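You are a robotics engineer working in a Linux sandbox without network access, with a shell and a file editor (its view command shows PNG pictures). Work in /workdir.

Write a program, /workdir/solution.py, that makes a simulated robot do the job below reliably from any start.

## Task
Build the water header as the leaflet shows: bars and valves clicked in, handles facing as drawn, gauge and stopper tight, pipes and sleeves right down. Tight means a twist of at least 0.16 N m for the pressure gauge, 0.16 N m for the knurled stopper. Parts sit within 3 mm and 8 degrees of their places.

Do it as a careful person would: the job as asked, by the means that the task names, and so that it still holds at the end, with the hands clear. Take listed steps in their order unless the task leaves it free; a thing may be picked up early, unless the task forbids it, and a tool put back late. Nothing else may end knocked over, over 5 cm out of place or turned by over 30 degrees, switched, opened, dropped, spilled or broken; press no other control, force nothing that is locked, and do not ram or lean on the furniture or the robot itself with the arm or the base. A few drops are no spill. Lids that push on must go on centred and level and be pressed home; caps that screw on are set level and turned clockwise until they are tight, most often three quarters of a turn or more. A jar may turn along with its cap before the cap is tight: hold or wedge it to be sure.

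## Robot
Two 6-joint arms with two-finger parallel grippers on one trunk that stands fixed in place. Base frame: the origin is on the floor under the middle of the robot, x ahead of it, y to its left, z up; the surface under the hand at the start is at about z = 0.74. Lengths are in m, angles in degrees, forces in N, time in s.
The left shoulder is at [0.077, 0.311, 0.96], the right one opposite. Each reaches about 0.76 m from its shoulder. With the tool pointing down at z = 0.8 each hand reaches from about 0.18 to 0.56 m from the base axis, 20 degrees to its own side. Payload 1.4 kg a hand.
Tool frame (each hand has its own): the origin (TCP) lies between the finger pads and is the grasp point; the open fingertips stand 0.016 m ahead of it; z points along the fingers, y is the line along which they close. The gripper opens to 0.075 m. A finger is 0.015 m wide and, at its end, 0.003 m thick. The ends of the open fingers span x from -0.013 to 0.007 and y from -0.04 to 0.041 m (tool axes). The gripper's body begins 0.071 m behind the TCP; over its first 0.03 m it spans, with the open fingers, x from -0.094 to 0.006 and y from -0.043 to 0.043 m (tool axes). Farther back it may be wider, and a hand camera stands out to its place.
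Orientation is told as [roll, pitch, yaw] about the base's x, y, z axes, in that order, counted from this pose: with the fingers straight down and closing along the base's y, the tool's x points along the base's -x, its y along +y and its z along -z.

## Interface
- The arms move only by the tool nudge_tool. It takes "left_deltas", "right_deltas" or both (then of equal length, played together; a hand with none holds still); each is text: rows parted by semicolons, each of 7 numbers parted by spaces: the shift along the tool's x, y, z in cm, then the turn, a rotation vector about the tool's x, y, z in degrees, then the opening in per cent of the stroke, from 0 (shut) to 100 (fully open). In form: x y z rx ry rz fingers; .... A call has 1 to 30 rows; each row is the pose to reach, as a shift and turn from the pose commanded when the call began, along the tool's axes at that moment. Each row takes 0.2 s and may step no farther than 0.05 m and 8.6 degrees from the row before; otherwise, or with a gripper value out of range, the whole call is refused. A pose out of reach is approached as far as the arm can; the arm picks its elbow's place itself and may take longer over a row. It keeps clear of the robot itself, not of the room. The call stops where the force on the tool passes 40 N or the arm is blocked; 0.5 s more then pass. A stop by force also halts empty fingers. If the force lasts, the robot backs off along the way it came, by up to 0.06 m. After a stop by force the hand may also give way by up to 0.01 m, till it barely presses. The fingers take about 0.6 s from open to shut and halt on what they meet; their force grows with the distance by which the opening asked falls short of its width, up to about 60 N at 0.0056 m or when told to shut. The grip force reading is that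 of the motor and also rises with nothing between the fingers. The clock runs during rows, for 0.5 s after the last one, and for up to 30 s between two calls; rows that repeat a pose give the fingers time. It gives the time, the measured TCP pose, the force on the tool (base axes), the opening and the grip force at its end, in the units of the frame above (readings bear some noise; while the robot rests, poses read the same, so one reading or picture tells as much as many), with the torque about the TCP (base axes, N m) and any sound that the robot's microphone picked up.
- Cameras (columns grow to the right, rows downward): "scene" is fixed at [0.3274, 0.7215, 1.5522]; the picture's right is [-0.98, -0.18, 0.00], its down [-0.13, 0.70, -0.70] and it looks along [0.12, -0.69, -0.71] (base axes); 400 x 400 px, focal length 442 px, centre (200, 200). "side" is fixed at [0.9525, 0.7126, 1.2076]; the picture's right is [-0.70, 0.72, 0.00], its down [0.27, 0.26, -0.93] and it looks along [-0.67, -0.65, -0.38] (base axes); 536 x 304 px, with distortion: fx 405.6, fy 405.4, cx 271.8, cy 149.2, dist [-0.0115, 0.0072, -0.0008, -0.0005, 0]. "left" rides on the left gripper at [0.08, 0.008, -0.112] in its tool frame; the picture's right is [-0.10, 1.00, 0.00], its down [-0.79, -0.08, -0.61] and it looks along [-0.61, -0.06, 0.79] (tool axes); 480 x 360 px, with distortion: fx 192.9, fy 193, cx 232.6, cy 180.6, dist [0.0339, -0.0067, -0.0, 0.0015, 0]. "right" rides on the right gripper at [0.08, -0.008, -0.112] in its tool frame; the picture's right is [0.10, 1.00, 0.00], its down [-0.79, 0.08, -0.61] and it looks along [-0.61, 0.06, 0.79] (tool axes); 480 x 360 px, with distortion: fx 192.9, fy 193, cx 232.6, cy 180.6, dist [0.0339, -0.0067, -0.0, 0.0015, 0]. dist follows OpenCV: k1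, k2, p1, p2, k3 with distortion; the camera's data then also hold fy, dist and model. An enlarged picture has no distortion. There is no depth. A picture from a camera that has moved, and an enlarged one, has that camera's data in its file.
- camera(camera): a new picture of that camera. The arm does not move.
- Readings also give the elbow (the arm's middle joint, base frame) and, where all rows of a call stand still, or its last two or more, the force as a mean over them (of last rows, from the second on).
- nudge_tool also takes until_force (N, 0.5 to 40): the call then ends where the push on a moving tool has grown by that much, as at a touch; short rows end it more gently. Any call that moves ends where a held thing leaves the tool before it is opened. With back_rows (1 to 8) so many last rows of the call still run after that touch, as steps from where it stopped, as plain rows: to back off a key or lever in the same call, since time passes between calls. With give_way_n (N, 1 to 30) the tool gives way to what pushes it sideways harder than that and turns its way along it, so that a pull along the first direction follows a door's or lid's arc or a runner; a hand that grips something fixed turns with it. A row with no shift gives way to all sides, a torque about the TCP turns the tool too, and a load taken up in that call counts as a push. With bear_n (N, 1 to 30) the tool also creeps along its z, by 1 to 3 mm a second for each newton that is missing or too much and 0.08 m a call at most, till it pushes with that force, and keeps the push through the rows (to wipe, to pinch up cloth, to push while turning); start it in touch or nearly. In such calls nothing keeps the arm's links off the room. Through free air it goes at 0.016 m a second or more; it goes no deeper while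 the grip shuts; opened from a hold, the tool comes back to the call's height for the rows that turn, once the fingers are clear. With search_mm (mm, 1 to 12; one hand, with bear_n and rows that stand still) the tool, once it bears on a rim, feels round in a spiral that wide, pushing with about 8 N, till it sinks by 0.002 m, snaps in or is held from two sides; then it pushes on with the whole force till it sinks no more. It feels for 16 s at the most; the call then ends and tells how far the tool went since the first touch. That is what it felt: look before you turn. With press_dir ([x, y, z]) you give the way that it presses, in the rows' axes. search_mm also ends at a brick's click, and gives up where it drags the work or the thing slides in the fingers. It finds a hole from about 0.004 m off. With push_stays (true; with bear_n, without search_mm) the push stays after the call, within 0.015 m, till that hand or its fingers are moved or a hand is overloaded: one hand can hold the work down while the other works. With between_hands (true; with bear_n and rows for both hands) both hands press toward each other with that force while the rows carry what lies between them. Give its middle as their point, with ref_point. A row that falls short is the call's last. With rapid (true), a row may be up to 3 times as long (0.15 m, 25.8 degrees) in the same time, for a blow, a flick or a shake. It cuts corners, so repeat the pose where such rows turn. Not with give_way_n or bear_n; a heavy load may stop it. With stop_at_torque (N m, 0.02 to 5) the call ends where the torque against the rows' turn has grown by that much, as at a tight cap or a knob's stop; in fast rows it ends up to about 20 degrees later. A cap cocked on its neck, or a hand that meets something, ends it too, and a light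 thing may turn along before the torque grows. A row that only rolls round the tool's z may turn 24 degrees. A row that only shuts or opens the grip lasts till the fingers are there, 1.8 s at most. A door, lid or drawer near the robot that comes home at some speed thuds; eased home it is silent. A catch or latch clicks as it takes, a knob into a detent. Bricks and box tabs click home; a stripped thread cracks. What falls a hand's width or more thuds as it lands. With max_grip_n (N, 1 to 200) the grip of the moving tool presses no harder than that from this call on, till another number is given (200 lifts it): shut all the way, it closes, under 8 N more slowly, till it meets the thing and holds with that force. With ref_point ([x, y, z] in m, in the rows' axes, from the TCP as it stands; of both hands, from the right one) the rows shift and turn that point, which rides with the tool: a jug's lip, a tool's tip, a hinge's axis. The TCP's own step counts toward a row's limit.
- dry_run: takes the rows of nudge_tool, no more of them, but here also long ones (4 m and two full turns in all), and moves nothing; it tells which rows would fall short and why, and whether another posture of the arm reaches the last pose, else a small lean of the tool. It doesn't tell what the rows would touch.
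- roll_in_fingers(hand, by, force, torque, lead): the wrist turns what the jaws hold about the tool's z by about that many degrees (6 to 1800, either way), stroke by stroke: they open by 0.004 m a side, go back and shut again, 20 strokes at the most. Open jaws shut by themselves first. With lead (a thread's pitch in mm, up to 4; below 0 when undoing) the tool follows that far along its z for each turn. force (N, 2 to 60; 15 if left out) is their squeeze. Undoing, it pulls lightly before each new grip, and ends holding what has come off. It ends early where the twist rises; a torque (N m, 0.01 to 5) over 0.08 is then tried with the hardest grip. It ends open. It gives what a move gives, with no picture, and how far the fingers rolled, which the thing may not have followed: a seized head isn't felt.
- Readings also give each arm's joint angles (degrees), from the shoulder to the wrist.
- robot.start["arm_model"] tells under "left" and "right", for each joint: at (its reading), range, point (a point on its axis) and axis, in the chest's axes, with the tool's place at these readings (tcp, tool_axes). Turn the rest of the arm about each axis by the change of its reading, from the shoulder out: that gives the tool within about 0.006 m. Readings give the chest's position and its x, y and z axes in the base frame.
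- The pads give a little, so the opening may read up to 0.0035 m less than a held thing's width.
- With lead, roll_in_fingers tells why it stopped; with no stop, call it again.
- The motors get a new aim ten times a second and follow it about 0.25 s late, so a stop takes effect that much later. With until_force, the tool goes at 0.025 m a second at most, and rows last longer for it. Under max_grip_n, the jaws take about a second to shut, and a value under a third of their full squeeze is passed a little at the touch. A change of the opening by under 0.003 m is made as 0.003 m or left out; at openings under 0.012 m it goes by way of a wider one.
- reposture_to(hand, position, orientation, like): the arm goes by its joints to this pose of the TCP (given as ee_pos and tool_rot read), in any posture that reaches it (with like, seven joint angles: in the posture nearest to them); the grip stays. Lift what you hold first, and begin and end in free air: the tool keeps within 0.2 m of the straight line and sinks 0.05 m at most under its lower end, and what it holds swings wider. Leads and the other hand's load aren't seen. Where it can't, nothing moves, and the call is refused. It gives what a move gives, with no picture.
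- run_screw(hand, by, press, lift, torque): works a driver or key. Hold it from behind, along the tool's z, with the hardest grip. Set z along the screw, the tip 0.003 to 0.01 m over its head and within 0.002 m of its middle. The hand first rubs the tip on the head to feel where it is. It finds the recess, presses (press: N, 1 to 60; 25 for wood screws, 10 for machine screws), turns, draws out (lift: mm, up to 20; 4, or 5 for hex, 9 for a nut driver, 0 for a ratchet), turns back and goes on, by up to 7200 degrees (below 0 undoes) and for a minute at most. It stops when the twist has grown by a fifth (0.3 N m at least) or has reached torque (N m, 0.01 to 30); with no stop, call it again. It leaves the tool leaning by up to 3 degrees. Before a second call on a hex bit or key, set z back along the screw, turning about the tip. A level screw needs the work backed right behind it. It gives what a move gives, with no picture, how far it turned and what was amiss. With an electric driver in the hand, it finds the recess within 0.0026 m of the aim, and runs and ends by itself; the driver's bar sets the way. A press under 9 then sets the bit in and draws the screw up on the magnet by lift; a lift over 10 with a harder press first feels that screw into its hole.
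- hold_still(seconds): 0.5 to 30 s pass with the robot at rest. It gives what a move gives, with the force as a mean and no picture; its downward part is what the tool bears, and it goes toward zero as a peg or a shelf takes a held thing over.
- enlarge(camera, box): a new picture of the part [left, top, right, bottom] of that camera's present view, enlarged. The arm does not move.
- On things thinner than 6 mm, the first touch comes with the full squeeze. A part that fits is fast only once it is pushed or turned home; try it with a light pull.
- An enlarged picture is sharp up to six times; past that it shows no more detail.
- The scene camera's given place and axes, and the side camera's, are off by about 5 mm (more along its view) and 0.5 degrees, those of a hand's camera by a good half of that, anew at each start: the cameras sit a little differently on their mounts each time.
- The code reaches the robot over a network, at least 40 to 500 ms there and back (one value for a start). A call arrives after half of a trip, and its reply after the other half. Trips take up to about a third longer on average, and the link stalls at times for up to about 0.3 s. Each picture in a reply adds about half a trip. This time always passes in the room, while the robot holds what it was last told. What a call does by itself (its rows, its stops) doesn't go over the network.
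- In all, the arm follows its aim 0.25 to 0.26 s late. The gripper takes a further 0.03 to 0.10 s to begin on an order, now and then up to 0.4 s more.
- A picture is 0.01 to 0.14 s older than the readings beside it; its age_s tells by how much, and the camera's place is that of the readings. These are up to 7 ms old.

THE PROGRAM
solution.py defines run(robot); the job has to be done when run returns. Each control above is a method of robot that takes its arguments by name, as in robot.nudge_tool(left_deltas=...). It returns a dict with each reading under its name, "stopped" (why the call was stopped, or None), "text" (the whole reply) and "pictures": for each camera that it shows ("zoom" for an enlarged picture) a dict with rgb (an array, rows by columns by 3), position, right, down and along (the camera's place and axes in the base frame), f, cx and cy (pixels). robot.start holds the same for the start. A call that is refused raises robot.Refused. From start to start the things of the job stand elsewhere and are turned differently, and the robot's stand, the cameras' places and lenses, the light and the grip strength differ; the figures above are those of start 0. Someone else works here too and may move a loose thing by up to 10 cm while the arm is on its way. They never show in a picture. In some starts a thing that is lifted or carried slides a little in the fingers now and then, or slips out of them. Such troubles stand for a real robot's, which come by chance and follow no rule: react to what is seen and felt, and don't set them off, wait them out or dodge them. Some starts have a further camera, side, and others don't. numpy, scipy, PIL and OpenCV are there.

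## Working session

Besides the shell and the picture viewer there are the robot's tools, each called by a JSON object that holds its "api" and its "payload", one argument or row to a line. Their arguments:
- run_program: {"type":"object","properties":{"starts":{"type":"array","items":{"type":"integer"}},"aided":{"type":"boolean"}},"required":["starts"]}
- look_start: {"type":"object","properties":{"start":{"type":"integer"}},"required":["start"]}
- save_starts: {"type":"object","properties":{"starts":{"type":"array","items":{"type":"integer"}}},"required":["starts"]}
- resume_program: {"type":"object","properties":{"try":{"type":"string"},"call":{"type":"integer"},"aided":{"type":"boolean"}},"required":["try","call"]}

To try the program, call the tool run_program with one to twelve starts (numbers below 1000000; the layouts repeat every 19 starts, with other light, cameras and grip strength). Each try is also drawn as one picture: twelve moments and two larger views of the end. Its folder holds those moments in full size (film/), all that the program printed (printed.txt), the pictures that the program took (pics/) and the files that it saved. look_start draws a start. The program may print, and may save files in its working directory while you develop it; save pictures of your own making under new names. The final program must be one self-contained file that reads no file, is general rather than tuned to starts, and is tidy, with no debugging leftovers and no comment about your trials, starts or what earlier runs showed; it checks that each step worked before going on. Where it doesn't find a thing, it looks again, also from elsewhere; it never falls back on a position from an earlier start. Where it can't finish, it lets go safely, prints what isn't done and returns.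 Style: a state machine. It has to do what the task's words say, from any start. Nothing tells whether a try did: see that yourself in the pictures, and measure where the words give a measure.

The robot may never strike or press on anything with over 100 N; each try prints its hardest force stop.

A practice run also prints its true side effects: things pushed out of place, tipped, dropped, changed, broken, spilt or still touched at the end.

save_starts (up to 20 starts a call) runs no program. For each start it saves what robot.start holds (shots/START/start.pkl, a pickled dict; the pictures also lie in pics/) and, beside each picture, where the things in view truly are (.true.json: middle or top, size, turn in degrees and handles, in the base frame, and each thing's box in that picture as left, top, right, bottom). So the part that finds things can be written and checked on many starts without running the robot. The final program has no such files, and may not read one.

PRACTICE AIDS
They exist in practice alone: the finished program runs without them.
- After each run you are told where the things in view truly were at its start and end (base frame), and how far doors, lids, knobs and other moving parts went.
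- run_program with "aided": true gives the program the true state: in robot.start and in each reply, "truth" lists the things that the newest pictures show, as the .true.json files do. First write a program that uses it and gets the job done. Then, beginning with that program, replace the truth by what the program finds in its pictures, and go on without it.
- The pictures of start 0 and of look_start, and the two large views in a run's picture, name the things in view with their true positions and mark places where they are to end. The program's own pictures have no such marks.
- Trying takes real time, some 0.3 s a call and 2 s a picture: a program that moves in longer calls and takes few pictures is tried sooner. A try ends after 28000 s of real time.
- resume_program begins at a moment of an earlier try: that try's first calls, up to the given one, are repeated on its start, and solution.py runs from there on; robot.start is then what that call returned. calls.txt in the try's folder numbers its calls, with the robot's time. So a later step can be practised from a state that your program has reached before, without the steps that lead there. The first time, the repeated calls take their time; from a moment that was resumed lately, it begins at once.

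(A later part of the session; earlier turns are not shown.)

```bash
cd /workdir/runs && ../M 3 0.9 043_start41/fit/0249_0.jpg 043_start41/fit/0251_0.jpg 043_start43/fit/0241_0.jpg 043_start43/fit/0434_0.jpg 043_start43/fit/0436_0.jpg 043_start40/fit/0600_0.jpg 043_start40/fit/0602_0.jpg 043_start43/fit/1163_0.jpg 043_start43/fit/1165_0.jpg; cd ..; grep "clasp" runs/043_start4[13]/log.txt | grep -v "want 15.6" | awk '{print $1,$6,$8}' | sed 's/runs.043_start//;s/.log.txt//' | tr '\n' ';'; ./TR 043_start43 430 436 | cut -c1-130;  ./TR 043_start40 597 602 | cut -c1-130; ./TR 043_start43 1160 1174 | cut -c1-130
```

```text
41:[77 18.6 18.6;41:[102 23.8 23.2;41:[160 24.2 23.2;41:[183 24.0 23.2;41:[307 22.7 23.6;41:[555 22.7 23.6;41:[582 22.2 23.6;41:[634 22.4 23.6;41:[684 22.2 23.6;41:[723 22.2 23.6;41:[778 22.2 23.6;41:[1102 18.6 18.6;41:[1173 18.9 18.6;41:[1261 18.2 18.6;41:[1303 18.6 18.6;41:[1350 18.4 18.6;43:[73 23.9 23.2;43:[116 23.6 23.2;43:[142 23.6 23.2;43:[192 24.3 23.2;43:[299 10.6 11.2;43:[378 22.4 23.6;43:[416 10.3 11.2;43:[494 22.4 23.6;43:[516 23.2 23.6;43:[567 22.4 23.6;43:[612 22.4 23.6;43:[658 22.4 23.6;43:[968 18.6 18.6;43:[1017 18.6 18.6;43:[1062 18.2 18.6;43:[1105 19.0 18.6;432 r follo pk                               |mv 22.07 -35.09 51.98 -73.72 29.82 -72.43 |lag  0.5  1.0  0.5 -1.4  0.8 -0.5 right j
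435 r follo pk                               |mv  1.91 10.16 -4.71 -4.96  1.70  1.66 |lag  0.5  1.1 -1.1 -1.3  1.0  0.7 right join
598 r follo pk                               |mv -47.63 -14.65 38.42 -25.79 -17.91 -49.30 |lag -0.2  1.3  0.7 -1.1 -0.8 -0.7 right
601 r follo pk                               |mv  0.63  3.53 -0.91 -2.07 -0.58  1.29 |lag  0.3  3.5 -0.9 -4.2  1.8  0.2 right join
1161 r follo pk                               |mv 27.22 23.09 -41.62 59.74 63.98 100.01 |lag  0.3  1.2  0.6 -1.3  0.9  0.4 right j
1164 r follo pk                               |mv -0.52  3.78 -1.75 -2.51  0.74 -1.60 |lag -0.8  3.2 -0.7 -3.7  1.8  0.3 right joi
1166 r tap   pk -1.3  2.7 -0.3 -0.1  0.1 -0.1 |mv  0.01 -0.01 -0.19  0.39 -0.05 -0.09 |lag -0.6  0.9 -0.1 -0.5  0.1    . right joi
1167 r tap   pk -1.5  3.0 -0.1 -3.0  0.1 -0.1 |mv -0.13  0.01 -0.03 -0.04 -0.19 -0.02 |lag -0.4  0.9 -0.1 -1.3  0.3 -0.1 right joi
1168 r tap   pk -1.6  3.2 -0.1 -0.4  0.1 -0.1 |mv -0.18 -0.03 -0.08  0.14 -0.36  0.02 |lag -0.3  0.9    . -0.6  0.5 -0.1 right joi
1169 r tap   pk -1.7  3.5 -0.1 -0.4  0.3 -0.1 |mv -0.16 -0.04 -0.03  0.07 -0.26 -0.01 |lag -0.3  1.0 -0.1 -0.5  0.5 -0.1 right joi
1172 r relax pk                               |mv  0.12 -0.09  0.02  0.03 -0.01     . |lag -0.2 -0.3 -0.1 -0.5  0.3 -0.1 right joi
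1174 r follo pk                               |mv  2.31 -4.76 -1.15  6.81  0.47  2.60 |lag  0.4 -1.7 -1.1  0.9  0.9  0.6 right joi
```

View /workdir/tmp/m.png

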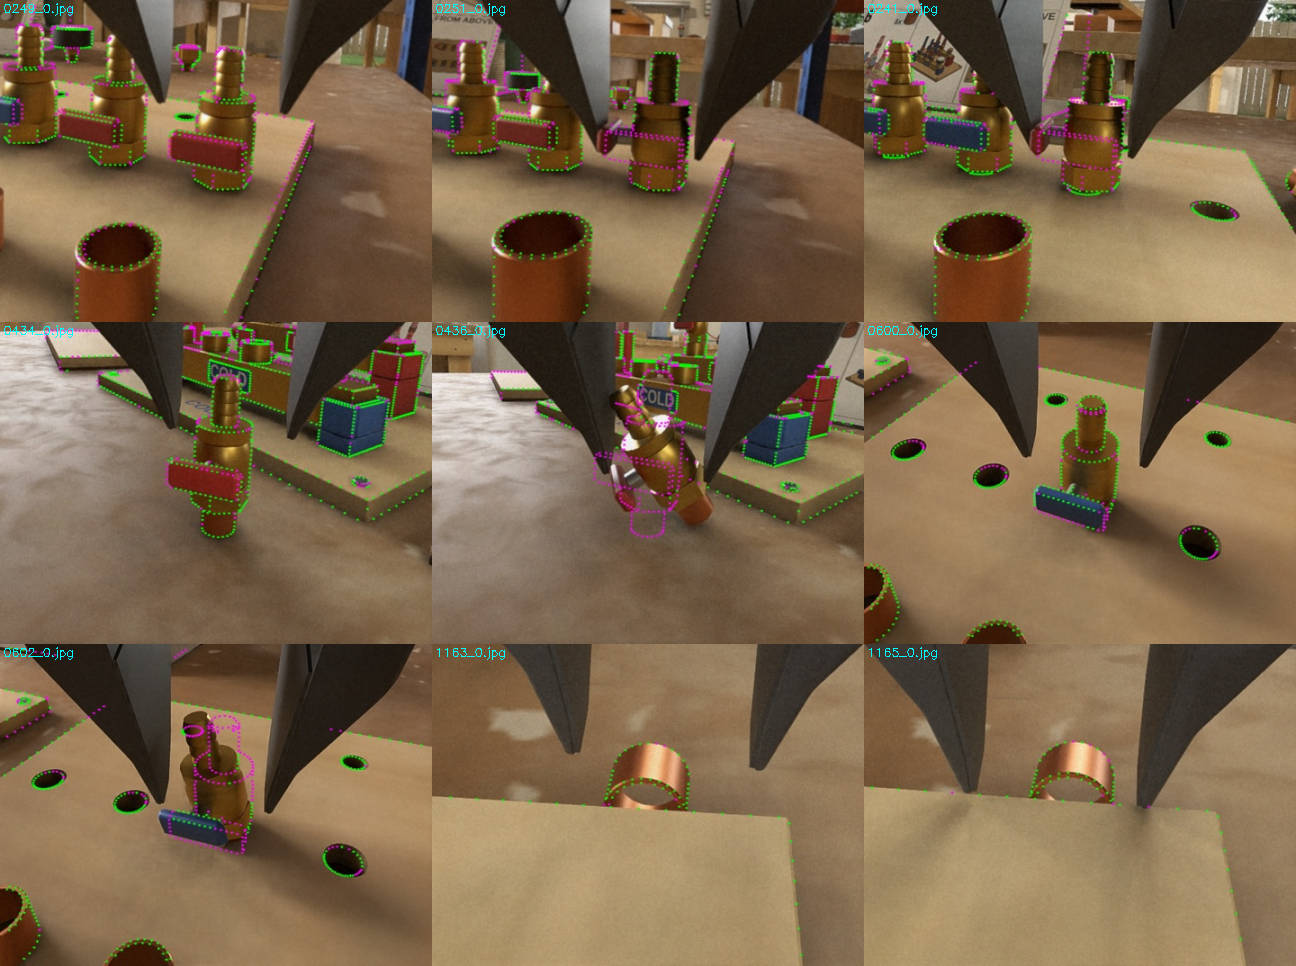

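```bash
cd /workdir; ls; wc -l src/*.py
```

```text
L
M
S
T
TR
bak
build.py
data
debug.py
dev.py
ed.py
exp
pics
runs
shots
solution.py
src
start0
tmp
   127 src/00_head.py
   264 src/10_solids.py
    80 src/15_shapes.py
   316 src/20_arm.py
    40 src/25_colours.py
   304 src/30_vision.py
   207 src/35_finder.py
    73 src/40_plan.py
   311 src/42_kinds.py
   259 src/45_cell.py
   148 src/50_chart.py
   308 src/60_skills.py
   230 src/70_job.py
  2667 total
```

```bash
cd /workdir; cat src/00_head.py src/60_skills.py
```

```text
"""Builds the water header of the leaflet with two arms and their hand cameras.

Every thing on the bench has a simple solid model. The models are fitted to the
edges in the pictures, which tells where the parts, the board and the hands
truly are. A state machine then takes the parts through the leaflet's steps.
"""
from contextlib import contextmanager, suppress
from copy import copy
from dataclasses import dataclass, replace
from enum import Enum
from functools import cached_property
from itertools import chain, combinations, product, zip_longest

import numpy as np
import cv2
from scipy.spatial import ConvexHull
from scipy.spatial.transform import Rotation

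MM = 0.001
DEG = np.pi / 180
HANDS = ("left", "right")
X, Y, Z = np.eye(3)
BENCH_Z = 0.74
RNG = np.random.default_rng(0)


# ---------------------------------------------------------------- poses

def norm(v):
    return np.sqrt((np.asarray(v) ** 2).sum(-1))


def unit(v):
    return np.asarray(v) / np.maximum(norm(v), 1e-12)[..., None]


def turn(vector):
    """Rotation matrices of rotation vectors."""
    angle = norm(vector)[..., None, None]
    skew = np.cross(np.eye(3), unit(vector)[..., None, :])
    return np.eye(3) + np.sin(angle) * skew + (1 - np.cos(angle)) * skew @ skew


def turn_vector(matrix):
    return Rotation.from_matrix(matrix.reshape(-1, 3, 3)).as_rotvec().reshape(matrix.shape[:-1])


def transposed(matrix):
    return np.swapaxes(matrix, -1, -2)


def turn_onto(a, b):
    """The shortest rotation that takes direction a to direction b."""
    axis = np.cross(a, b)
    return turn(unit(axis) * np.arctan2(norm(axis), (a * b).sum(-1))[..., None])


def angle_between(a, b):
    return np.arctan2(norm(np.cross(a, b)), (a * b).sum(-1))


def wrap(angle):
    return (angle + np.pi) % (2 * np.pi) - np.pi


def pose(place=(0, 0, 0), axes=np.eye(3)):
    place, axes = np.asarray(place, float), np.asarray(axes)
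    out = np.zeros(np.broadcast_shapes(place.shape[:-1], axes.shape[:-2]) + (4, 4))
    out[..., :3, :3], out[..., :3, 3], out[..., 3, 3] = axes, place, 1
    return out


def spun(angle):
    return pose(axes=turn(np.multiply.outer(angle, Z)))


def inverse(frame):
    return np.linalg.inv(frame)


def carry(frame, points):
    """Points given in a frame, told in that frame's parent."""
    points = np.asarray(points, float)
    if points.ndim == 1:
        return frame[..., :3, :3] @ points + frame[..., :3, 3]
    return points @ transposed(frame[..., :3, :3]) + frame[..., None, :3, 3]


def shifted(frame, shift):
    return pose(shift) @ frame


def twist_about(twist, centre):
    """The motion that turns by twist[3:] about a centre and shifts by twist[:3]."""
    axes = turn(twist[..., 3:])
    return pose(centre + twist[..., :3] - (axes @ centre[..., None])[..., 0], axes)


def turned(frame, vector, centre):
    vector = np.asarray(vector, float)
    return twist_about(np.concatenate([0 * vector, vector], -1), centre) @ frame


def difference(new, old):
    """Shift and turn from one pose to another, in base axes."""
    return np.concatenate([(new - old)[..., :3, 3], turn_vector(new[..., :3, :3] @ transposed(old[..., :3, :3]))], -1)


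def blend(a, b, share):
    step = difference(b, a) * np.asarray(share)[..., None]
    return pose(a[:3, 3] + step[..., :3], turn(step[..., 3:]) @ a[:3, :3])


def twist_pose(twist):
    return pose(twist[..., :3], turn(twist[..., 3:]))


def doubt(across, up, lean, spin):
    """Covariance of a pose from its spreads in mm and degrees."""
    return np.diag(np.r_[np.array([across, across, up]) * MM, np.array([lean, lean, spin]) * DEG] ** 2)


def turned_doubt(cov, axes):
    both = np.kron(np.eye(2), axes)
    return both @ cov @ both.T


# ---------------------------------------------------------------- handling parts

class Hands(Chart):
    """Takes parts, sets them down, and fits them into their seats."""

    HOVER = 11 * MM
    TIGHT = 0.22

    def track(self, arms, part, points, spreads, carriers=()):
        """Finds a part anew in enlarged pictures; it is sought farther afield if it or what it sits on doesn't show well."""
        views, frame, holders = [self.zoom(arm, points) for arm in arms], part.frame, [a for a in arms if a.held is part]
        for scale, searches in ((1, 1), (3, 2)):
            part.loosen(*np.multiply(spreads, scale))
            for carrier in carriers:
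                carrier.loosen(*np.multiply((0.1, 0.02, 0.1, 0.02), scale ** 2))
            self.fit(views, searches, looseness=0.3 * scale)
            if min(body.support for body in (part, *carriers)) > 0.48:
                break
        if part.support < 0.3:
            part.frame = frame
            for arm in holders:
                arm.hold(part)
            raise Setback("the %s doesn't show where it should" % part.name)

    def post(self, arm, point, through, eyes=(), span=(0.17, 0.36), ghosts=()):
        """Has a hand's camera look at a point, from another side than some eyes."""
        frame = self.viewpoint(arm, point, through, eyes, span, ghosts)
        if frame is None:
            raise Setback("the %s hand finds no place to look from" % arm.hand)
        self.travel(arm, frame)
        return self.look(arm, 2)

    def inspect(self, part):
        """Looks at a doubtful part from close by, and finds anew what lies there."""
        arm, point, views, eyes = self.arms[int(part.middle[1] < 0)], part.middle, [], []
        self.park(self.other(arm))
        self.things.remove(part)
        self.things.append(Body("unknown", UNKNOWN, pose(point)))
        for _ in range(3):
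            with suppress(Setback):
                views.append(self.post(arm, point, self.things[-1:], eyes, (0.15, 0.26)))
                views.append(self.zoom(arm, self.things[-1].surround(25 * MM)))
                eyes.append(arm.eye)
        self.things.pop()
        known = len(self.things)
        self.find_parts(views, point[:2] + [[-0.05], [0.05]])
        for body in self.things[known:]:
            body.inspected = True
        self.views += views

    # ---- taking and leaving

    def check_hold(self, move):
        if move.arm.width < move.width - 6 * MM:
            move.arm.let_go()
            raise Setback("the %s has slipped from the hand" % move.part.name)

    def approach(self, move):
        """Brings the open fingers round a part."""
        arm, part = move.arm, move.part
        part.put(move.start)
        self.grip(arm, move.opening)
        self.travel(arm, part.frame @ move.grip @ pose(-BACK_OFF * Z))
        for body in self.things:
            if body.name == "tray":
                body.loosen(2, 0.01, 0.01, 0.7)
        lean = 0.7 if part.frame[2, 2] > 0.99 else 2
        part.loosen(3, 0.7, lean, 3)
        self.look(arm, 2)
        self.track([arm], part, part.surround(12 * MM), (1, 0.3, lean / 2, 1))
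        if norm(difference(part.frame, move.start)[:3]) > 15 * MM:
            raise Setback("the %s has moved" % part.name)
        self.glide(arm, part.frame @ move.grip, step=8 * MM, free=False)
        self.track([arm], part, part.surround(12 * MM), (0.5, 0.2, 0.3, 0.5))
        self.steer(arm, pose(), part.frame @ move.grip, np.array([0.7, 0.7, 1, 0.01, 0.01, 0.01]), 1.2 * MM)

    def clasp(self, move, squeeze):
        """Shuts the fingers on a part, which centres it between the pads."""
        arm, part = move.arm, move.part
        self.grip(arm, 0, squeeze)
        self.command(arm, [arm.sent])
        if abs(arm.width + 1.5 * MM - move.width) > 3.5 * MM:
            self.release(move)
            raise Setback("the fingers didn't close on the %s as they should" % part.name)
        offset = difference(inverse(part.frame @ move.grip) @ arm.frame, pose())
        part.put(arm.frame @ inverse(move.grip @ twist_pose(offset * [1, 0, 1, 0, 1, 0])))
        arm.hold(part)
        part.cov = doubt(0.7, 0.7, 1, 1)

    def lift(self, move):
        arm, part = move.arm, move.part
        arm.weight = KINDS[part.name].weight
        self.glide(arm, shifted(arm.frame, 14 * MM * Z), shifted(arm.frame, LIFT * Z), step=8 * MM)
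        self.check_hold(move)
        self.track([arm], part, part.surround(12 * MM), (1, 1, 1.5, 1.5))

    def unclasp(self, move):
        move.arm.let_go()
        self.relax(move.arm)
        self.grip(move.arm, move.opening)

    def release(self, move):
        self.unclasp(move)
        self.glide(move.arm, move.arm.frame @ pose(-BACK_OFF * Z))

    def carry_to(self, move, frame):
        """Brings a held part to a frame, and sees how it lies in the fingers there."""
        arm, part = move.arm, move.part
        self.travel(arm, frame @ arm.grasp)
        self.check_hold(move)
        part.loosen(1, 1, 1.5, 1.5)
        self.look(arm)
        self.track([arm], part, part.surround(12 * MM), (0.7, 0.7, 1, 1))

    def lower(self, move, frame):
        """Lowers a held part onto the bench at a frame, and leaves it there."""
        arm = move.arm
        self.glide(arm, shifted(frame, 8 * MM * Z) @ arm.grasp)
        arm.weight = 0
        self.glide(arm, shifted(frame, -5 * MM * Z) @ arm.grasp, step=4 * MM, free=False)
        self.release(move)

    def set_down(self, move):
        part = move.part
        self.carry_to(move, shifted(move.end, LIFT * Z))
        self.lower(move, move.end)
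        part.put(shifted(move.stand, (part.frame - move.end)[:3, 3] * [1, 1, 0]))
        part.cov = doubt(4, 0.3, 0.5 if move.stand[2, 2] > 0.9 else 3, 4)
        self.look(move.arm, 2)
        self.track([move.arm], part, part.surround(20 * MM), (1, 0.1, 0.2, 1))
        part.inspected = True

    # ---- seats

    @staticmethod
    def scope(seat, part):
        """The points that a picture should hold while a part goes into its seat."""
        if part.shape.size > 0.05:
            return part.surround(10 * MM)
        return np.vstack([carry(seat.sunk(0), 0.025 * np.vstack([np.eye(3), -np.eye(3)])), part.middle])

    def post_watcher(self, move, seat):
        """Has the free hand's camera look at a seat from the side."""
        arm, part = move.arm, move.part
        ghosts = arm.ghosts(seat.target(part, min(seat.fitting.depth, 0.02)) @ arm.grasp)
        self.post(self.other(arm), seat.sunk(0)[:3, 3], (part, seat.carrier), [arm.eye], ghosts=ghosts)
        self.watch(seat, part, (1, 1, 1, 1))

    def watch(self, seat, part, spreads=(0.3, 0.3, 0.3, 0.2)):
        self.track(self.arms, part, self.scope(seat, part), spreads, [seat.carrier])

    def hover(self, arm, seat):
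        """Glides down to where the shoulder alone should take a held part into the mouth of its seat."""
        q = arm.model.joints(seat.target(arm.held, 0) @ arm.grasp)
        q[1] += self.HOVER / arm.levers(q, inverse(arm.grasp)[:3, 3])[1, 2]
        if seat.depth(arm.held) > -0.02:
            self.glide(arm, shifted(arm.frame, (seat.depth(arm.held) + 0.03) * Z), step=7 * MM)
        self.glide(arm, arm.model.frame(q), step=6 * MM)
        self.watch(seat, arm.held, (0.7, 0.7, 1, 0.5))

    def line_up(self, arm, seat):
        """Steers a held part until lowering the shoulder will take it into the mouth of its seat."""
        part, fitting = arm.held, seat.fitting
        for _ in range(7):
            if norm(arm.miss(inverse(arm.grasp), seat.target(part, 0), True)[0][:2]) > 7 * MM:
                self.hover(arm, seat)
            if self.steer(arm, inverse(arm.grasp), seat.target(part, 0), np.r_[1, 1, 1, fitting.levers], fitting.play, True):
                return
            self.watch(seat, part)

    def sink(self, arm, seat):
        """Lowers a held part by the shoulder until it is in the mouth of its seat or on the rim."""
        for _ in range(3):
            self.swing(arm, max(arm.miss(inverse(arm.grasp), seat.target(arm.held, 8 * MM), True)[2], 1.7 * DEG))
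            if seat.depth(arm.held) > -1.5 * MM:
                break
        self.watch(seat, arm.held, (0.5, 1, 1, 0.5))

    def enter(self, move, seat):
        """Takes a held part into the mouth of its seat."""
        arm, part, fitting = move.arm, move.part, seat.fitting
        seat.carrier.loosen(0.4, 0.3, 0.7, 0.2)
        self.carry_to(move, seat.sunk(-0.03) @ spun(seat.spin(move.end)))
        self.post_watcher(move, seat)
        for attempt in range(9):
            arm.weight = KINDS[part.name].weight
            if attempt % 3 == 0 or seat.depth(part) > 3 * MM:
                self.hover(arm, seat)
            self.line_up(arm, seat)
            self.sink(arm, seat)
            if fitting.pushes and not seat.entered(part) and seat.aside(part) < fitting.play + 0.7 * MM:
                self.push(arm, seat, 8 * MM, fitting.pushes[min(attempt, 1)])
            if seat.entered(part):
                return
            self.check_hold(move)
        raise Setback("the %s doesn't go into its seat" % part.name)

    def push(self, arm, seat, depth, force):
        """Pushes a held part toward a depth in its seat; a bar is kept against the tall end of its clips."""
        arm.weight = 0
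        self.shove(arm, seat.target(arm.held, depth) @ arm.grasp, force, seat.home[:3, 1] if seat.fitting is CLIP else None)
        self.watch(seat, arm.held, (0.7, 2, 1, 0.5))

    def press_home(self, move, seat):
        """Pushes harder and harder until a part is home; tells whether it was heard to click."""
        for force in seat.fitting.pushes:
            self.push(move.arm, seat, seat.fitting.depth, force)
            if (self.clicked or seat.fast) and seat.filled:
                break
        return self.clicked or seat.fitting is BARB

    def slide_on(self, move, seat):
        """Takes a loose ring well onto its pipe, from where it slides down by itself."""
        arm, part = move.arm, move.part
        self.glide(arm, shifted(arm.frame, -max(15 * MM - seat.depth(part), 4 * MM) * Z), step=4 * MM, free=False)
        return True

    def sweep(self, move, seat):
        """The least and the most spin about a seat's axis that the hand can reach from where it is."""
        arm, angles = move.arm, np.arange(-20, 21) * 6 * DEG
        frames = turned(self.centred(move, seat), np.outer(angles, seat.home[:3, 2]), seat.home[:3, 3])
        room = clearances(arm, frames, move.opening, self.obstacles(arm, [move.part]), margin=SAG)
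        free = slack(arm.model.joints(frames))
        blocked = np.nonzero((free < min(12 * DEG, free[20])) | (room < min(6 * MM, room[20] - MM)))[0]
        ends = np.max(blocked[blocked < 20] + 1, initial=0), np.min(blocked[blocked > 20] - 1, initial=40)
        return angles[list(ends)] + self.hand_spin(move, seat, arm.frame)

    def centred(self, move, seat):
        """The frame in which the hand, at its present spin, rightly grips a part that is nearly down."""
        return seat.sunk(seat.fitting.depth - 1.5 * MM) @ spun(self.hand_spin(move, seat, move.arm.frame)) @ move.grip

    def circle_to(self, move, seat, spin, frame, force):
        """Takes the hand round a seat's axis to a spin, as if it began at a frame, and pushes down on the way."""
        arm = move.arm
        angle = spin - self.hand_spin(move, seat, frame)
        angles = np.linspace(0, angle, int(abs(angle) / (6.5 * DEG)) + 2)[1:]
        path = arm.model.joints(turned(frame, np.outer(angles, seat.home[:3, 2]), seat.home[:3, 3]))
        aims = arm.aims(path) + arm.strain(path, -force * Z, np.zeros(3))
        self.strive(arm, np.vstack([aims, aims[-1]]))
        if self.stopped:
            raise Setback("the hand was stopped while it turned the %s" % move.part.name)

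    @staticmethod
    def hand_spin(move, seat, frame):
        """The spin of a hand's frame about a seat, counted near to the one at which the move ends."""
        planned = seat.spin(move.end)
        return planned + wrap(seat.spin(frame @ inverse(move.grip)) - planned)

    def stroke(self, move, seat, start, end, squeeze):
        """Goes open to one spin, shuts with a force if there is one and turns to another; gives the twist felt there."""
        arm = move.arm
        self.circle_to(move, seat, start, self.centred(move, seat), 0)
        if squeeze:
            self.steer(arm, pose(), self.centred(move, seat), np.array([1, 1, 0.8, 0.01, 0.01, 0.01]), 2.8 * MM, taps=3)
            self.grip(arm, 0, squeeze)
            if arm.width < move.width - 6 * MM:
                raise Setback("the %s is no longer between the fingers" % move.part.name)
        self.circle_to(move, seat, end, self.centred(move, seat), 3 * bool(squeeze))
        twist = arm.torque[2]
        if squeeze:
            self.unclasp(move)
        return twist

    def screw_home(self, move, seat):
        """Turns a part in with a grip that slips once it is down, and then with harder ones until it is tight."""
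        arm, part = move.arm, move.part
        self.park(self.other(arm))
        low, high = self.sweep(move, seat)
        if high - low < 25 * DEG:
            raise Setback("there is no room to turn the %s" % part.name)
        gentle = squeeze = 0.38 / move.width
        self.grip(arm, 0, 1.5 * gentle)
        self.circle_to(move, seat, low, arm.frame, 3)
        self.unclasp(move)
        part.frame, near = seat.target(part, seat.fitting.depth - 1.5 * MM), min(low + 36 * DEG, high)
        free, tight = [self.stroke(move, seat, near, low, 0) + 0.035] * 2, 0
        for count in range(int(5.5 * 2 * np.pi / (high - low)) + 10):
            if count % 4 == 0:
                part.cov = doubt(0.3, 1.5, 0.5, 1)
                self.fit([self.zoom(arm, part.surround(35 * MM))])
            twist = self.stroke(move, seat, high if squeeze == gentle else near, low, squeeze)
            excess = twist - np.median(free)
            tight = tight + 1 if excess > self.TIGHT else 0
            if tight == 2:
                return True
            free += [twist] * bool(excess < 0.07)
            squeeze = gentle if excess < 0.07 else min(squeeze * (1.05 if tight else 1.35), 2.6 * gentle)
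        return False

    def examine(self, seat):
        """Finds how a part that has been let go sits, from new sides if need be; tells whether it is in its seat."""
        part, home = seat.part, seat.fitting.depth
        depths = [home] + [max(seat.depth(part), 0)] * bool(seat.depth(part) < home - 2 * MM)
        guesses = [seat.sunk(depth) @ spun(seat.spin(part.frame)) for depth in depths]
        points = carry(np.array(guesses), part.shape.hull).reshape(-1, 3)
        for attempt in range(4):
            if attempt:
                arm = self.arms[attempt % 2]
                self.post(arm, carry(guesses[0], part.shape.middle), (part, seat.carrier), [self.other(arm).eye])
            views, found = [self.zoom(arm, np.vstack([points + 12 * MM, points - 12 * MM])) for arm in self.arms], []
            for guess in guesses:
                part.frame, part.cov = guess, doubt(0.5, 1.5, 1.2, 3)
                self.fit(views, 2)
                found.append((part.support * (part.seen > 0.06), part.frame, part.cov))
            support, part.frame, part.cov = max(found, key=lambda finding: finding[0])
            if support > 0.45:
                return seat.entered(part)
        return False
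```

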